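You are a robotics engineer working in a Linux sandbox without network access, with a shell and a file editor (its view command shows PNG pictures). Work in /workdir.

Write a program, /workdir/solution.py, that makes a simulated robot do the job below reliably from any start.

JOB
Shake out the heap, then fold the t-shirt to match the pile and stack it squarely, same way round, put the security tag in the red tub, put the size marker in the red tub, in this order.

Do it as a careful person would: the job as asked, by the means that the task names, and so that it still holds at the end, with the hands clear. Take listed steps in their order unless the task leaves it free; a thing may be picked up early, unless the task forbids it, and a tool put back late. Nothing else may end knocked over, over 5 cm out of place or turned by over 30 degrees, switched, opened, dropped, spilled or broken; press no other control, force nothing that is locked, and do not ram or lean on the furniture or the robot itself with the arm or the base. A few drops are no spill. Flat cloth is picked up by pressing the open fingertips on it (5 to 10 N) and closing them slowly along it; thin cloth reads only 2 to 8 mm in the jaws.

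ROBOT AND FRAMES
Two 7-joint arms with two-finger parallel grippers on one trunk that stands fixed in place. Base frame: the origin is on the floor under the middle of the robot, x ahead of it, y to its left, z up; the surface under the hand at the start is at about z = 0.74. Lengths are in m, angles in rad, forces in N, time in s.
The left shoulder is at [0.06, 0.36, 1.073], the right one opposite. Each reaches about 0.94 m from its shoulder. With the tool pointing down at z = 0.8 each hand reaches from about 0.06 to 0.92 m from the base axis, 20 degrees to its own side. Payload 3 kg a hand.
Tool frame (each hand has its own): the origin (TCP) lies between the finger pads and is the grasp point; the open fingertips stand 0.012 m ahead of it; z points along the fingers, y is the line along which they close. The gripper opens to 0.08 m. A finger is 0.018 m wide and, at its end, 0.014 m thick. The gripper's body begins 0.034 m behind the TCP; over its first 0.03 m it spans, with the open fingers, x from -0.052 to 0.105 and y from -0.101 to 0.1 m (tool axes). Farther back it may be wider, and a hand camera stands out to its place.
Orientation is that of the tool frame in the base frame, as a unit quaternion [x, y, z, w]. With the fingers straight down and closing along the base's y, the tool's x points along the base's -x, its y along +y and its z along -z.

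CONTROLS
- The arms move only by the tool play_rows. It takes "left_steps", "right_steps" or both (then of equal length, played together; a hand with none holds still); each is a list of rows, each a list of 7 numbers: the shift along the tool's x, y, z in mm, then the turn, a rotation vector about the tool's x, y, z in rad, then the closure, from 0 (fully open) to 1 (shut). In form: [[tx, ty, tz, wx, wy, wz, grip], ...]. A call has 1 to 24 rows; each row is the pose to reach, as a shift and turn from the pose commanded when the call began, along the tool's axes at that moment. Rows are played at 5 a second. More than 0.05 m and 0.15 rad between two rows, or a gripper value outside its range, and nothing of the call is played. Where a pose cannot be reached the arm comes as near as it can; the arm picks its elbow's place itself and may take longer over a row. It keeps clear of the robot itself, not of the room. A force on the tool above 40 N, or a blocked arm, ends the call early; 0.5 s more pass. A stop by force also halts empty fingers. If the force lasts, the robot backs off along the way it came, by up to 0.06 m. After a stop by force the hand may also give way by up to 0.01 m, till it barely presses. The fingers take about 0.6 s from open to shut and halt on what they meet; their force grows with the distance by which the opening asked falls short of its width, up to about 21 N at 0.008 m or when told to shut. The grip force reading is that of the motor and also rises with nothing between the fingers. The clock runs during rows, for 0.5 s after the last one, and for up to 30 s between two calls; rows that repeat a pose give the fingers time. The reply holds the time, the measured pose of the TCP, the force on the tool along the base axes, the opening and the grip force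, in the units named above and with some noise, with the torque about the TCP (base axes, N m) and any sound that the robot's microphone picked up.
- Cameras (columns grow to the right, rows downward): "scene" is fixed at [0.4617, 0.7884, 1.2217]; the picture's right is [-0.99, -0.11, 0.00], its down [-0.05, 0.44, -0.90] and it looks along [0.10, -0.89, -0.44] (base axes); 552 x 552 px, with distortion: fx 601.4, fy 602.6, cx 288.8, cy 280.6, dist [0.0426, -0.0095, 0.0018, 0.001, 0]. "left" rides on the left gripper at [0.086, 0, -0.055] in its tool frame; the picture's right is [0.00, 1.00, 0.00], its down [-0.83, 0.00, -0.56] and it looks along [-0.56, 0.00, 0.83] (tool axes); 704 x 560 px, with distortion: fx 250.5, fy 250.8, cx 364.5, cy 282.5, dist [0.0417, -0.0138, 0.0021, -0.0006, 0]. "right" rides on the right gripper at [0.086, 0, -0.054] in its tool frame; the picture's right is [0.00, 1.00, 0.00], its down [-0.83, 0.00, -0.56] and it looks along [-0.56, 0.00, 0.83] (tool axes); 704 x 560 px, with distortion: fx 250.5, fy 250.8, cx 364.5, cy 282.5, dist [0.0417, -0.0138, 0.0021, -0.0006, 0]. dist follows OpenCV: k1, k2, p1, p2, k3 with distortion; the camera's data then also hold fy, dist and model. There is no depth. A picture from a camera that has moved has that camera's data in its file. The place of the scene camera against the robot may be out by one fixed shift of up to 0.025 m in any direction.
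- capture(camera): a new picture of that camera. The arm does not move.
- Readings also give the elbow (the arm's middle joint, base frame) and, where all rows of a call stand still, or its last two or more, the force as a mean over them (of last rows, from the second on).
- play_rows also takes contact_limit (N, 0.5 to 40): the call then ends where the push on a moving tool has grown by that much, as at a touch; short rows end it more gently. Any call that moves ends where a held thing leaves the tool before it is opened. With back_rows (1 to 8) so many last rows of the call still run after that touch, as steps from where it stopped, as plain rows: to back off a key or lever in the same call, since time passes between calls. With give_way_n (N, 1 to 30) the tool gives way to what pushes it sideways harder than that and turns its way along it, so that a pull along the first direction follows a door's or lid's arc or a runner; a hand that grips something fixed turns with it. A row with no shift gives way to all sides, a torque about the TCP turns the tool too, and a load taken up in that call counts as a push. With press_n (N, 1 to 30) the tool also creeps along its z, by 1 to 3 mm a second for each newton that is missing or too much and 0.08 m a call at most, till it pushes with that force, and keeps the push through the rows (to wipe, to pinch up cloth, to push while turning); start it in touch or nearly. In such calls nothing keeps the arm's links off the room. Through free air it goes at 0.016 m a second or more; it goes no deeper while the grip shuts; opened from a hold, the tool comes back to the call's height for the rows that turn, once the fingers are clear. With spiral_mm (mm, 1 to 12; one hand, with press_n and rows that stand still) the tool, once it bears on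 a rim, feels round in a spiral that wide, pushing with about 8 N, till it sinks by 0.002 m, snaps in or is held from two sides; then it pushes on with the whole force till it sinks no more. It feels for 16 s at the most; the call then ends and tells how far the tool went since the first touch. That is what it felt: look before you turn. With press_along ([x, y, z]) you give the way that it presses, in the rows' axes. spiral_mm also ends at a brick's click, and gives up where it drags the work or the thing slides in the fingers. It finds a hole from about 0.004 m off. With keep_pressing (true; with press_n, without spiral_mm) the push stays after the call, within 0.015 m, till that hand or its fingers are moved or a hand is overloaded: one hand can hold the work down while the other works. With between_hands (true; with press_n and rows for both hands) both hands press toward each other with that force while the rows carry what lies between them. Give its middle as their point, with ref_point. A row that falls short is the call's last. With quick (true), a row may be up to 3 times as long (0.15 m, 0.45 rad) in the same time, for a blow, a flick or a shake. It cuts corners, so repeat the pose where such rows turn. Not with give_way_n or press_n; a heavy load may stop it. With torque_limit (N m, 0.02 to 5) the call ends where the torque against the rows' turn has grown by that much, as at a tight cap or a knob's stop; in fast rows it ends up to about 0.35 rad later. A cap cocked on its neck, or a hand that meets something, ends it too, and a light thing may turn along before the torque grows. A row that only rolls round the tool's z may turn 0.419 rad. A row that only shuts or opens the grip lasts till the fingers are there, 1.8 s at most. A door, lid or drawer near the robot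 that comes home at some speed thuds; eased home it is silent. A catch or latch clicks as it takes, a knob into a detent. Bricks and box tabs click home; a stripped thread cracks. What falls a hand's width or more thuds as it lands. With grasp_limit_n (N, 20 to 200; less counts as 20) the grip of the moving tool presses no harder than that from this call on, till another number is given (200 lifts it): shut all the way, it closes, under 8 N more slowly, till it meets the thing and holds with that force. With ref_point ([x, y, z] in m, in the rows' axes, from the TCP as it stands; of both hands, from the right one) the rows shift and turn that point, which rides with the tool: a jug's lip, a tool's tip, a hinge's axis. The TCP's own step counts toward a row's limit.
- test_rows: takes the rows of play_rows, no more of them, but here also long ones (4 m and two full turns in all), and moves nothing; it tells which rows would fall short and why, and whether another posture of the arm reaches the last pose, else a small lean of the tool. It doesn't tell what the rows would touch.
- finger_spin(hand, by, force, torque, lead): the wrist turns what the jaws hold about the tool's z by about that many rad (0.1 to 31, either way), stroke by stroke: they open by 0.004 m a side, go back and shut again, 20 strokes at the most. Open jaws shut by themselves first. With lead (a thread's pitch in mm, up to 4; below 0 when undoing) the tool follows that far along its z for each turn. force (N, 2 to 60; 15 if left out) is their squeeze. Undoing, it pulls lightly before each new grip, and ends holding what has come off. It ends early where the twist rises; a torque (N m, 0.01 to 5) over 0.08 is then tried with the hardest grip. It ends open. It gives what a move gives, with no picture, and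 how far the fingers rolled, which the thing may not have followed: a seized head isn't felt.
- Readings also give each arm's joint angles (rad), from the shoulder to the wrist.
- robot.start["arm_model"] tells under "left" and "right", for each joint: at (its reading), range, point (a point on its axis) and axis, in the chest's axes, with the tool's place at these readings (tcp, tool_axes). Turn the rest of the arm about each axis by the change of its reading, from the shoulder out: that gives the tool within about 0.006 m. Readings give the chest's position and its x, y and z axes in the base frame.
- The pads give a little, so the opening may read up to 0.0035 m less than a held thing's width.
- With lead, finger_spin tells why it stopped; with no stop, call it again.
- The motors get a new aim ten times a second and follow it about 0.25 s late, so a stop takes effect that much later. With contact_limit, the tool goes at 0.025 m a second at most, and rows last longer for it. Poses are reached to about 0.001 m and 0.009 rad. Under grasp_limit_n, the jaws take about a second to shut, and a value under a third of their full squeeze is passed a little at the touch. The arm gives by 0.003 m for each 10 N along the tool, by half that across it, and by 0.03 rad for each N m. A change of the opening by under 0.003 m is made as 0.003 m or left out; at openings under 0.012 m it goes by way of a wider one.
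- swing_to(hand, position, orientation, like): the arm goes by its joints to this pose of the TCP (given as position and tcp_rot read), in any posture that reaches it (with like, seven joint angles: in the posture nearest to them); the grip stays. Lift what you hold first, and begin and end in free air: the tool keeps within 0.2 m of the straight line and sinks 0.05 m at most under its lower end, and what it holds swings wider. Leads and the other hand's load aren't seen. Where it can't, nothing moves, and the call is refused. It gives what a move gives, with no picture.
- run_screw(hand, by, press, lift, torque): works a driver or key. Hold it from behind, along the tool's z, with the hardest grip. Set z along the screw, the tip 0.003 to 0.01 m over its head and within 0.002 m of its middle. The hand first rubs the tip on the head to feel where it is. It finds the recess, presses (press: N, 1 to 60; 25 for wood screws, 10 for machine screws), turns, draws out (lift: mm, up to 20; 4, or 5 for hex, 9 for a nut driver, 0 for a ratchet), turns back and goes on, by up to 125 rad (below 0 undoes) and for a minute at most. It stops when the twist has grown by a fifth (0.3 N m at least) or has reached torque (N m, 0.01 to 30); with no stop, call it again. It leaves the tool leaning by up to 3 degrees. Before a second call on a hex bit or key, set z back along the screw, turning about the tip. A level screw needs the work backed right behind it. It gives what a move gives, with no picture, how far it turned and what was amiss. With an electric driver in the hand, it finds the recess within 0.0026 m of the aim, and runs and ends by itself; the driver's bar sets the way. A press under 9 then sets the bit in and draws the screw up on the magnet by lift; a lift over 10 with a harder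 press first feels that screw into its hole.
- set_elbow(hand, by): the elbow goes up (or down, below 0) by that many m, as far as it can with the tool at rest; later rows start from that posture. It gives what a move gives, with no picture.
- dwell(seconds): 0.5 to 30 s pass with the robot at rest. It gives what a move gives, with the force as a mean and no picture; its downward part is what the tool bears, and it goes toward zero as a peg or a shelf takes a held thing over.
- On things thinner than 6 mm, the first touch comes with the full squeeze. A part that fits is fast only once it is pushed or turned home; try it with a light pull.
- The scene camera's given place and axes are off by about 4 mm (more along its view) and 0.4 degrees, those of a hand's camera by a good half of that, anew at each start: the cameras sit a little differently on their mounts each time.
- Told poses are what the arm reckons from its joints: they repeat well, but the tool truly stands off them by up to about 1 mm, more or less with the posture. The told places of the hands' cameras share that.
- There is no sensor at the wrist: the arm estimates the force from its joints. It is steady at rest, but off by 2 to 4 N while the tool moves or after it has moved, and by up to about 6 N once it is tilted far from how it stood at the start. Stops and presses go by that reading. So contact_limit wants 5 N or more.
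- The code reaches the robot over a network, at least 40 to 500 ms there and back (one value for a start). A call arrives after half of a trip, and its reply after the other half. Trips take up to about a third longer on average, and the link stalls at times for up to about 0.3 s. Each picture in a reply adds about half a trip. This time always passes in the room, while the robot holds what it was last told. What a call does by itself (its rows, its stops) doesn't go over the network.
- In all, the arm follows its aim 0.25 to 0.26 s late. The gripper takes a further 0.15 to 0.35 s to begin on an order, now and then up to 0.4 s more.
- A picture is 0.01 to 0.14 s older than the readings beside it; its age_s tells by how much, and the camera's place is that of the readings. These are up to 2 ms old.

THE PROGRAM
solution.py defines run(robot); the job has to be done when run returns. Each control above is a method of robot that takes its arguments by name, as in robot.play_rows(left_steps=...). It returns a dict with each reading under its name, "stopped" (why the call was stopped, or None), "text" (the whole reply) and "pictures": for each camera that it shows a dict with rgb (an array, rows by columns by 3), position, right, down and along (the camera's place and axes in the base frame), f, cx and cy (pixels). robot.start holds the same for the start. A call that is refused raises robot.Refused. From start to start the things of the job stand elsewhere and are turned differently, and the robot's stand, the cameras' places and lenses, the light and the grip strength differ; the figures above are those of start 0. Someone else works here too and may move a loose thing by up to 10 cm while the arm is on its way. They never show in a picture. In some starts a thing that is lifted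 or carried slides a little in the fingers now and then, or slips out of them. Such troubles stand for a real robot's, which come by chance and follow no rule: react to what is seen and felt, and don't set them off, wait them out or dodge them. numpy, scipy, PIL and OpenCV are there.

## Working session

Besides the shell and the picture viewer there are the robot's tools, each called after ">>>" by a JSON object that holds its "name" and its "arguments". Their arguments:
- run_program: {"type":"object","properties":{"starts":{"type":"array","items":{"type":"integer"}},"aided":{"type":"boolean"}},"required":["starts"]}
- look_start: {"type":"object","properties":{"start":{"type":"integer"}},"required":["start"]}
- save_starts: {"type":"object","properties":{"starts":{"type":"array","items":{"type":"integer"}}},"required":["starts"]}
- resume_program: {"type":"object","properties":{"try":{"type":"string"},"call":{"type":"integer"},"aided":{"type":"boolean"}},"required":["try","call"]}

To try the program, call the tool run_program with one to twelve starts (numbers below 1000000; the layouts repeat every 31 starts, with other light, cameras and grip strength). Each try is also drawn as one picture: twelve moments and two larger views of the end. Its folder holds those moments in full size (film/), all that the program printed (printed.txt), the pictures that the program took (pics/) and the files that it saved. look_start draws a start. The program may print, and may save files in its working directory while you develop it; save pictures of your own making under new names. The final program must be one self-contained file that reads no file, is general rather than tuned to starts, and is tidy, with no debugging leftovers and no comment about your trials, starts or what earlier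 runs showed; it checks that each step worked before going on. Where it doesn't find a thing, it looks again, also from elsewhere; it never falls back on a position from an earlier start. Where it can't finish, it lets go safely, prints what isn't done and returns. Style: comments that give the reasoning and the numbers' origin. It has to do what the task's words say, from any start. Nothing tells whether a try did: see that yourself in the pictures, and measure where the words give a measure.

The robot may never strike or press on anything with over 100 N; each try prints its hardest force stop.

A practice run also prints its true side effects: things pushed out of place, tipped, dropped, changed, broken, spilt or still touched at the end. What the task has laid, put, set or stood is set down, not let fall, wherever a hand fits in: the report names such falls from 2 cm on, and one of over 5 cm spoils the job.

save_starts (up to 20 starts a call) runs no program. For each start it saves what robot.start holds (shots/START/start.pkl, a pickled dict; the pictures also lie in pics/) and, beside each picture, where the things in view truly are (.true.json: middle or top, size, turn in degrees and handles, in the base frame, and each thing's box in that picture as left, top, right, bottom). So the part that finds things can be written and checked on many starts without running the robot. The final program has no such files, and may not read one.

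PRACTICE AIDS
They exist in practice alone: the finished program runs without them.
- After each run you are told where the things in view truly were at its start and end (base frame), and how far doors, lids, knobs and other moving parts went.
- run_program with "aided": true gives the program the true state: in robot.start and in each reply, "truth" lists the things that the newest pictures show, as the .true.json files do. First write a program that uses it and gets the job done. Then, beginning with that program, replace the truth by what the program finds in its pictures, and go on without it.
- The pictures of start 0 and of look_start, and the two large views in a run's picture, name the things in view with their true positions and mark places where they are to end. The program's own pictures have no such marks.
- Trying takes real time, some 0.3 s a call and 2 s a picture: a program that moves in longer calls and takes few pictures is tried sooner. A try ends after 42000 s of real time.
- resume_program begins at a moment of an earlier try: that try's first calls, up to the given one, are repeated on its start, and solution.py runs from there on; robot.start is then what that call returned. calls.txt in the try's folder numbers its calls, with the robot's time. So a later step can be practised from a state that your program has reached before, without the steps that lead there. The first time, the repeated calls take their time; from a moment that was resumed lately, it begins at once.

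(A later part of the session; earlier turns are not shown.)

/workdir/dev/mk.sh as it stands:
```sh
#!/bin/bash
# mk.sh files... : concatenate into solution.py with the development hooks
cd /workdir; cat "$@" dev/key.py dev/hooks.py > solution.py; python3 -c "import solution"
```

View /workdir/dev/o.png

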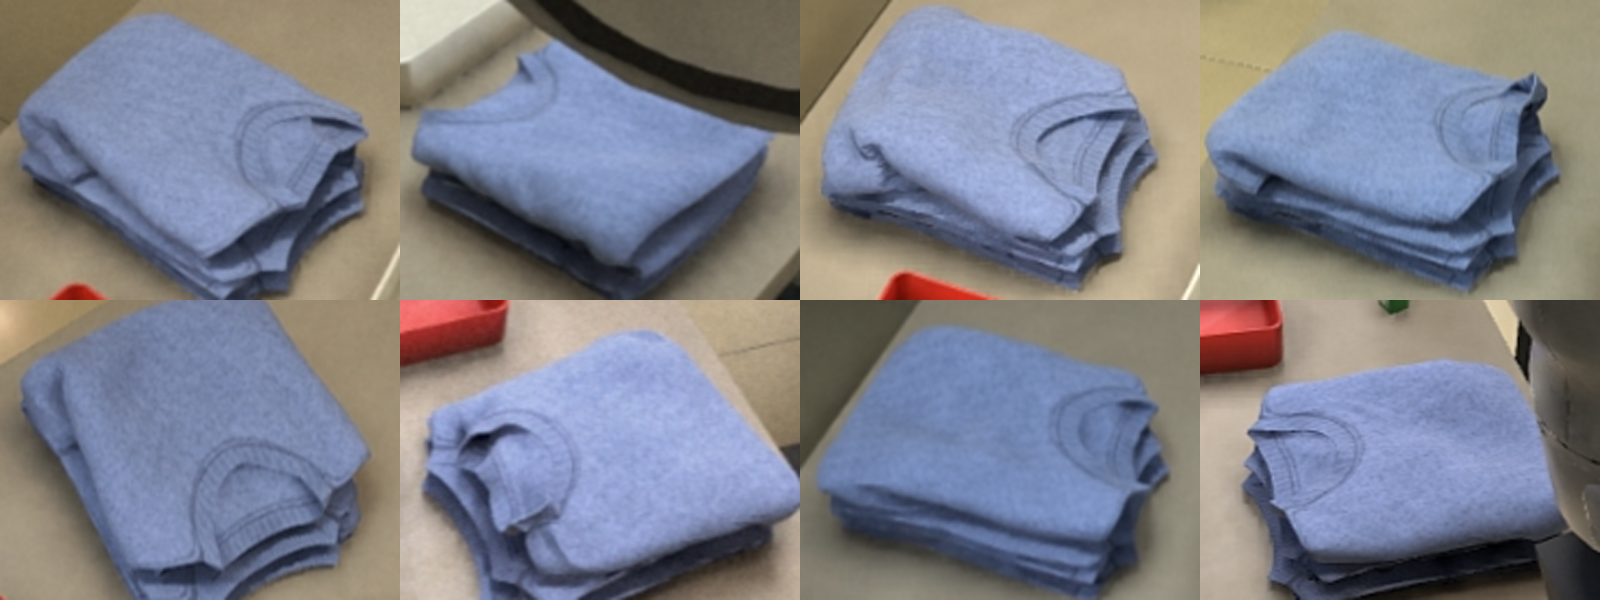

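```bash
cd /workdir && cat mk.sh && wc -l src/*.py && cat src/a_base.py
```

```text
#!/bin/bash
# mk.sh [extra files] : development build
cd /workdir; (cat src/a_base.py src/b_vision.py src/c_job.py; [ -f src/d_small.py ] && cat src/d_small.py; echo; echo "DRY=False; ATTEMPTS=${ATTEMPTS:-2}; CAP=${CAP:-9999}; HARD=${HARD:-9999}; SMALL=${SMALL:-True}; ANYFACE=${ANYFACE:-False}; VARS=dict(${VARS:-[]})"; cat /dev/null "$@" src/z_dev.py) > solution.py; python3 -c "import solution"
  207 src/a_base.py
  225 src/b_vision.py
  586 src/c_job.py
  117 src/d_small.py
   13 src/dry.py
   40 src/x.py
   60 src/z_dev.py
 1248 total
import numpy as np
import cv2
from scipy.spatial.transform import Rotation

TABLE_Z = 0.74
NOMINAL_EDGE = 0.42
PILE_TOP = TABLE_Z + 0.042
TUB_RIM = TABLE_Z + 0.045
SHOULDER = {"left": np.array([0.06, 0.36, 1.073]), "right": np.array([0.06, -0.36, 1.073])}
SIDE = {"left": 1, "right": -1}
FINGERS_DOWN = np.diag([-1.0, 1.0, -1.0])
FULL_GAP = 0.08
TAG, MARKER = "security tag", "size marker"
OPEN, SHUT = 0.0, 1.0
UP = np.array([0.0, 0.0, 1.0])


class Mishap(Exception):
    """A step did not work; the text says what was seen or felt."""


def turn(vector):
    return Rotation.from_rotvec(vector).as_matrix()


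def heading(angle):
    return np.array([np.cos(angle), np.sin(angle)])


def bearing(vector):
    return np.arctan2(vector[1], vector[0])


def left_of(direction):
    return np.array([-direction[1], direction[0]])


def wrap(angle):
    return (angle + np.pi) % (2 * np.pi) - np.pi


def length(vector):
    return np.linalg.norm(vector, axis=-1)


def unit(vector):
    return vector / length(vector)


def at(xy, z):
    return np.array([xy[0], xy[1], z])


def opening(gap):
    return 1 - gap / FULL_GAP


def tool(yaw=0.0, lean=0.0):
    return turn([0, 0, yaw]) @ turn([0, -lean, 0]) @ FINGERS_DOWN


def wrist_span(hand, position, rot):
    flange = position - 0.207 * rot[:, 2] - SHOULDER[hand]
    along = flange @ rot[:, 2]
    return np.hypot(length(flange - along * rot[:, 2]) - 0.088, along)


def reaching(hand, position, rot):
    out = unit((position - SHOULDER[hand])[:2])
    for lean in np.arange(0, 1.01, 0.05):
        leaned = turn(lean * np.array([out[1], -out[0], 0])) @ rot
        if wrist_span(hand, position, leaned) < 0.68:
            break
    return leaned


def stretched_right(position, lean=None):
    if lean is None:
        lean = np.interp(position[2], [0.76, 0.8, 1.15], [0.65, 0.7, 1.15])
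    return tool(bearing(position[:2] - SHOULDER["right"][:2]) + np.pi, -lean)


def splayed(hand, yaw, pitch):
    side = SIDE[hand]
    return turn([0, 0, yaw]) @ turn([0, -pitch, 0]) @ turn([-0.35 * side, 0, 0]) @ tool(-side * np.pi / 2)


def left_tool(yaw, *places):
    outward = np.sign(heading(yaw) @ (places[0][:2] - SHOULDER["left"][:2]))
    for lean in (0, 0.12, 0.24, 0.34):
        if max(wrist_span("left", place, tool(yaw, outward * lean)) for place in places) < 0.706:
            break
    return tool(yaw, outward * lean)


def left_yaw(xy, closing, later=0.0):
    middle = bearing(xy - SHOULDER["left"][:2]) - 0.78
    choices = bearing(closing) - np.pi / 2 + np.pi * np.arange(-3, 4)
    return min(choices, key=lambda yaw: max(abs(yaw - middle), abs(yaw + later + 0.7)))


def right_can_turn(position, yaw):
    return abs(wrap(yaw - bearing(position - SHOULDER["right"]) - 0.78)) < 2.5


def hand_outline(position, rot, gap):
    body = [(x, y, z) for x in np.linspace(-0.052, 0.105, 9) for y in np.linspace(-0.1, 0.1, 11) for z in (-0.034, -0.064)]
    fingers = [(x, side * (gap / 2 + thick), z) for x in (-0.009, 0.009) for side in (-1, 1)
               for thick, z in ((0, 0.012), (0.014, 0.012), (0.02, -0.015))]
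    return position + np.array(body + fingers) @ rot.T


def clearance(points, obstacles):
    return min(np.maximum(box.outside(points[:, :2]), points[:, 2] - top).min() for box, top in obstacles)


class Arms:
    def __init__(self, robot):
        self.robot = robot
        self.state = dict(robot.start)
        self.grip = {hand: float(np.clip(opening(self.gap(hand)), 0, 1)) for hand in SHOULDER}

    def position(self, hand):
        return np.array(self.state[hand + "_position"], float)

    def rotation(self, hand):
        return Rotation.from_quat(self.state[hand + "_tcp_rot"]).as_matrix()

    def gap(self, hand):
        return self.state[hand + "_finger_gap"]

    def call(self, control, **arguments):
        try:
            reply = getattr(self.robot, control)(**arguments)
        except self.robot.Refused as refusal:
            raise Mishap(f"{control} was refused: {refusal}")
        self.state.update(reply)
        return reply

    def look(self, camera):
        return self.call("capture", camera=camera)["pictures"][camera]

    def swing(self, hand, position, rot, like):
        self.call("swing_to", hand=hand, position=list(map(float, position)),
                  orientation=list(map(float, Rotation.from_matrix(rot).as_quat())), like=like)

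    def subdivided(self, poses, scale):
        last = {hand: (self.position(hand), self.rotation(hand)) for hand in poses}
        tracks = {hand: [] for hand in poses}
        for row in zip(*poses.values()):
            spins = {h: Rotation.from_matrix(last[h][1].T @ r).as_rotvec() for h, (_, r, _) in zip(poses, row)}
            size = max(max(length(p - last[h][0]) / 0.0495, length(spins[h]) / 0.145)
                       for h, (p, _, _) in zip(poses, row))
            parts = max(1, int(np.ceil(size / scale)))
            for hand, (p, r, g) in zip(poses, row):
                p0, r0 = last[hand]
                tracks[hand] += [(p0 + (p - p0) * k / parts, r0 @ turn(spins[hand] * k / parts), g)
                                 for k in range(1, parts + 1)]
                last[hand] = (p, r)
        return tracks

    def play(self, poses, **options):
        poses = self.subdivided(poses, 3 if options.get("quick") else 1)
        for first in range(0, len(next(iter(poses.values()))), 24):
            parts = {hand: track[first:first + 24] for hand, track in poses.items()}
            steps = {}
            for hand, part in parts.items():
                p0, r0 = self.position(hand), self.rotation(hand)
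                steps[hand + "_steps"] = [
                    [*map(float, 1000 * r0.T @ (p - p0)),
                     *map(float, Rotation.from_matrix(r0.T @ r).as_rotvec()), float(g)] for p, r, g in part]
                self.grip[hand] = part[-1][2]
            stopped = self.call("play_rows", **steps, **options)["stopped"]
            if stopped and "contact_limit" in options:
                return
            if stopped:
                raise Mishap(stopped)
            for hand, part in parts.items():
                p, r, _ = part[-1]
                askew = Rotation.from_matrix(r.T @ self.rotation(hand)).magnitude()
                if "press_n" not in options and (length(p - self.position(hand)) > 0.025 or askew > 0.2):
                    raise Mishap(f"the {hand} hand fell short")

    def move(self, **routes):
        now = {hand: (self.position(hand), self.rotation(hand), self.grip[hand]) for hand in routes}
        tracks = {hand: [] for hand in routes}
        quick = False
        for leg in zip(*routes.values()):
            goals, rows = {}, 1
            for hand, stop in zip(routes, leg):
                p, r, g, pace = (list(stop) + [None] * 4)[:4]
                p0, r0, g0 = now[hand]
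                p = p0 if p is None else np.asarray(p, float)
                r = r0 if r is None else r
                pace = pace or 0.045
                quick |= pace > 0.048
                spin = Rotation.from_matrix(r0.T @ r).as_rotvec()
                goals[hand] = (p, r, g0 if g is None else g, spin)
                rows = max(rows, int(np.ceil(length(p - p0) / pace)),
                           int(np.ceil(length(spin) / max(0.13, 2.9 * pace))))
            for hand, (p, r, g, spin) in goals.items():
                p0, r0, _ = now[hand]
                tracks[hand] += [(p0 + (p - p0) * k / rows, r0 @ turn(spin * k / rows), g)
                                 for k in range(1, rows + 1)]
                now[hand] = (p, r, g)
        self.play(tracks, **({"quick": True} if quick else {}))
```

```bash
cd /workdir && cat src/b_vision.py
```

```text
def project(picture, points):
    offset = np.asarray(points, float) - picture["position"]
    depth = offset @ picture["along"]
    x = offset @ picture["right"] / np.maximum(depth, 1e-3)
    y = offset @ picture["down"] / np.maximum(depth, 1e-3)
    k1, k2, p1, p2, k3 = picture["dist"]
    r2 = np.minimum(x * x + y * y, 3.6)
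    radial = 1 + k1 * r2 + k2 * r2 ** 2 + k3 * r2 ** 3
    u = picture["f"] * (x * radial + 2 * p1 * x * y + p2 * (r2 + 2 * x * x)) + picture["cx"]
    v = picture["fy"] * (y * radial + p1 * (r2 + 2 * y * y) + 2 * p2 * x * y) + picture["cy"]
    return np.where(((depth > 0.01) & (r2 < 3.6))[..., None], np.stack([u, v], -1), -1e4)


class TopView:
    def __init__(self, picture, centre, half, z=TABLE_Z + 0.004, cell=0.002, angle=0.0):
        self.cell = cell
        self.axes = np.array([heading(angle), left_of(heading(angle))])
        steps = [np.arange(-h, h, cell) for h in half]
        self.xy = centre + np.stack(np.meshgrid(*steps, indexing="ij"), -1) @ self.axes
        points = np.concatenate([self.xy, np.full(self.xy.shape[:2] + (1,), z)], -1)
        uv = project(picture, points).astype(np.float32)
        self.rgb = cv2.remap(picture["rgb"], uv[..., 0], uv[..., 1], cv2.INTER_LINEAR).astype(np.float32)
        self.seen = ((uv > 1) & (uv < np.array(picture["rgb"].shape[1::-1]) - 2)).all(-1)

    def channels(self):
        return np.moveaxis(cv2.GaussianBlur(self.rgb, (0, 0), 0.7), -1, 0)

    def blue(self):
        r, g, b = self.channels()
        return ((b - r) / (b + r + 20) > 0.03) & (b > 1.08 * g)

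    def region(self, corners):
        cells = (corners - self.xy[0, 0]) @ self.axes.T / self.cell
        mask = np.zeros(self.xy.shape[:2], np.uint8)
        return cv2.fillConvexPoly(mask, cv2.convexHull(np.round(cells[:, ::-1]).astype(np.int32)), 1) > 0

    def blobs(self, mask, least):
        mask = cv2.morphologyEx(mask.astype(np.uint8), cv2.MORPH_OPEN, np.ones((3, 3), np.uint8))
        count, labels, stats, _ = cv2.connectedComponentsWithStats(mask)
        order = sorted(range(1, count), key=lambda k: -stats[k, cv2.CC_STAT_AREA])
        return [labels == k for k in order if stats[k, cv2.CC_STAT_AREA] * self.cell ** 2 >= least]


class Box:
    def __init__(self, points):
        centre, size, degrees = cv2.minAreaRect(points.astype(np.float32))
        self.centre = np.array(centre)
        along = heading(np.radians(degrees) + (np.pi / 2 if size[1] > size[0] else 0))
        self.along = along if along[0] >= 0 else -along
        self.across = left_of(self.along)
        self.long, self.wide = max(size), min(size)

    def corners(self, margin=0.0):
        return np.array([self.centre + i * (self.long / 2 + margin) * self.along
                         + j * (self.wide / 2 + margin) * self.across for i in (-1, 1) for j in (-1, 1)])

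    def outside(self, points):
        offset = points - self.centre
        return np.maximum(abs(offset @ self.along) - self.long / 2, abs(offset @ self.across) - self.wide / 2)


def find_pile(picture):
    view = TopView(picture, np.array([0.62, 0.1]), (0.3, 0.45), PILE_TOP)
    best, best_fill = None, 0.85
    for blob in view.blobs(view.blue(), 0.03):
        box = Box(view.xy[blob])
        fill = blob.sum() * view.cell ** 2 / (box.long * box.wide)
        if fill > best_fill and box.long < 0.28:
            best, best_fill = box, fill
    return best


BODY_HALF = 0.165
PACKET_HALF = 0.09
PACKET_LENGTH = 0.22


class Cloth:
    def __init__(self, picture, pile, edge, z=TABLE_Z + 0.004):
        self.edge = edge
        self.view = view = TopView(picture, np.array([0.62, 0.45]), (0.36, 0.55), z)
        eye = np.array(picture["position"])
        rim = pile.corners(0.018)
        seen_at = [eye[:2] + (rim - eye[:2]) * (eye[2] - z) / (eye[2] - h) for h in (TABLE_Z, PILE_TOP)]
        self.on_pile = view.region(np.vstack(seen_at))
        blobs = view.blobs(view.blue() & ~self.on_pile & (view.xy[..., 1] > pile.centre[1]), 0.004)
        if not blobs:
            raise Mishap("the shirt is not in view")
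        self.mask = blobs[0]
        self.points = view.xy[self.mask]
        self.area = len(self.points) * view.cell ** 2
        contours = cv2.findContours(self.mask.astype(np.uint8), cv2.RETR_EXTERNAL, cv2.CHAIN_APPROX_NONE)[0]
        columns, rows = max(contours, key=len)[:, 0].T
        disk = cv2.getStructuringElement(cv2.MORPH_ELLIPSE, (51, 51)).astype(np.float32)
        cover = cv2.filter2D(self.mask.astype(np.float32), -1, disk / disk.sum(), borderType=cv2.BORDER_CONSTANT)
        cut = cv2.dilate(self.on_pile.astype(np.uint8), np.ones((7, 7), np.uint8))[rows, columns] > 0
        self.outline = view.xy[rows, columns][~cut]
        self.cover = cover[rows, columns][~cut]

    def best(self, score):
        return self.outline[np.argmax(score)]

    def corner(self, direction, near=None):
        astray = 0 if near is None else 3 * np.maximum(length(self.outline - near) - 0.05, 0)
        return self.best(self.outline @ unit(direction) - 0.05 * self.cover - astray)

    def inward(self, point):
        return unit(self.points[length(self.points - point) < 0.05].mean(0) - point)


def hem_template(up, side):
    cloth = (up > 0.004) & (up < 0.09) & (side < 0.14)
    table = (up > -0.035) & (side < 0.185) & (up < 0.06) & ((up < -0.004) | (side > 0.162))
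    return cloth, table


def half_template(up, side):
    depth = np.clip(np.minimum(up, BODY_HALF - side) / 0.02, -1, 1) * ((abs(up) < 0.04) & (side < 0.2))
    return np.maximum(depth, 0) + 0.2 * ((up > 0.04) & (up < 0.17) & (side < 0.12)), np.maximum(-depth, 0)


def packet_template(up, side):
    depth = np.clip(np.minimum(PACKET_LENGTH / 2 - abs(up - PACKET_LENGTH / 2), PACKET_HALF - side) / 0.02, -1, 1)
    depth *= (abs(up - PACKET_LENGTH / 2) < 0.16) & (side < 0.14)
    return np.maximum(depth, 0), np.maximum(-depth, 0)


class Fit:
    def __init__(self, cloth, template, angles, middle):
        cell = 2 * cloth.view.cell
        xy = cloth.view.xy[::2, ::2]
        covered = cloth.mask[::2, ::2]
        bare = (~covered & ~cloth.on_pile[::2, ::2]) * np.interp(cloth.edge - xy[..., 0], (0, 0.04), (1, 0.3))
        grid = np.stack(np.meshgrid(*[cell * np.arange(-85, 86)] * 2, indexing="ij"), -1)

        def overlap(mask, weights):
            return cv2.filter2D(mask.astype(np.float32), -1, weights.astype(np.float32), borderType=cv2.BORDER_CONSTANT)

        self.misfit = np.inf
        for angle in angles:
            up, side = heading(angle), left_of(heading(angle))
            inside, around = template(middle + grid @ up, abs(grid @ side))
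            cost = (overlap(bare, inside) + overlap(covered, around)) / inside.sum()
            cost += overlap(covered, inside) < 0.7 * inside.sum()
            if cost.min() < self.misfit:
                self.misfit, self.up, self.side = float(cost.min()), up, side
                self.hem = xy.reshape(-1, 2)[cost.argmin()] - middle * up

    def point(self, up, side=0.0):
        return self.hem + up * self.up + side * self.side

    def local(self, points):
        return (points - self.hem) @ self.up, (points - self.hem) @ self.side


def find_neck(picture, near, up):
    view = TopView(picture, near, (0.09, 0.12), angle=bearing(up))
    blobs = view.blobs(view.blue(), 0.005)
    if not blobs:
        raise Mishap("the collar is not in view")
    points = view.xy[blobs[0]]
    tip = points[np.argmax(points @ (up - 0.15 * left_of(up)))]
    return tip - 0.016 * up + 0.057 * left_of(up)


def neck_seams(picture, neck, up, z=TABLE_Z + 0.006):
    view = TopView(picture, neck, (0.13, 0.1), z, 0.001, bearing(up))
    blue = view.blue()
    light = cv2.GaussianBlur(np.log(view.rgb.sum(-1) + 30), (0, 0), 1.0)
    dark = cv2.morphologyEx(light, cv2.MORPH_BLACKHAT, np.ones((9, 1), np.uint8))
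    dark *= cv2.erode(blue.astype(np.uint8), np.ones((9, 9), np.uint8))
    rows = np.arange(len(blue))[:, None]
    depth = np.where(blue, rows, 0).max(0) - rows
    offsets = np.arange(-36, 37, 4)
    front = back = 0.0
    for bend in (0.006, 0.009, 0.012, 0.015, 0.019):
        for tilt in (-0.36, -0.24, -0.12, 0, 0.12, 0.24, 0.36):
            along = [np.roll(dark, (-round(bend * d * d + tilt * d), -d), (0, 1)) for d in offsets]
            seam = np.percentile(along, 30, axis=0)[:, 45:-45]
            near = depth[:, 45:-45]
            back = max(back, seam[(near > 8) & (near < 26)].max(initial=0))
            if bend > 0.008:
                front = max(front, seam[(near > 31) & (near < 70)].max(initial=0))
    return front, back



def find_edge(picture, near, within):
    view = TopView(picture, np.array([near, picture["position"][1]]), (within, 0.2), TABLE_Z, 0.001)
    step = length(cv2.Sobel(np.log(cv2.GaussianBlur(view.rgb, (0, 0), 1.0) + 20), -1, 0, 1))
    bare = cv2.dilate((view.blue() | ~view.seen).astype(np.uint8), np.ones((11, 11), np.uint8)) == 0
    lines = [np.percentile(row[free], 25) if free.sum() > 100 else 0 for row, free in zip(step, bare)]
    lines = np.array(lines)
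    first = np.flatnonzero(lines > 0.4 * lines.max(initial=0)).max(initial=0)
    return view.xy[np.argmax(np.where(abs(np.arange(len(lines)) - first) < 6, lines, 0)), 0, 0]


def boxes(view, mask, long, wide):
    found = [Box(view.xy[blob]) for blob in view.blobs(mask, 0.3 * long[0] * wide[0])]
    return [box for box in found if long[0] < box.long < long[1] and wide[0] < box.wide < wide[1]]


def find_tub(picture, near):
    view = TopView(picture, near, (0.25, 0.25), TUB_RIM)
    r, g, b = view.channels()
    return boxes(view, r > 1.5 * np.maximum(g, b) + 10, (0.11, 0.17), (0.09, 0.15))


def find_marker(picture, near):
    view = TopView(picture, near, (0.25, 0.25), TABLE_Z + 0.012, 0.001)
    r, g, b = view.channels()
    green = (g > 1.3 * r + 5) & (g > 1.2 * b + 5)
    return boxes(view, cv2.morphologyEx(green.astype(np.uint8), cv2.MORPH_CLOSE, np.ones((19, 19), np.uint8)),
                 (0.014, 0.042), (0.012, 0.034))


def find_tag(picture, near):
    view = TopView(picture, near, (0.25, 0.25), TABLE_Z + 0.01, 0.001)
    r, g, b = view.channels()
    coolness = (b - r) / (b + r + 20)
    table = np.percentile(coolness[(view.xy[..., 0] > NOMINAL_EDGE) & (r > 30) & (r < 1.5 * g)], 25)
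    grey = (coolness > table + 0.085) & (g < 1.25 * r) & (r > 25)
    return boxes(view, cv2.morphologyEx(grey.astype(np.uint8), cv2.MORPH_OPEN, np.ones((7, 7), np.uint8)),
                 (0.04, 0.068), (0.011, 0.036))
```

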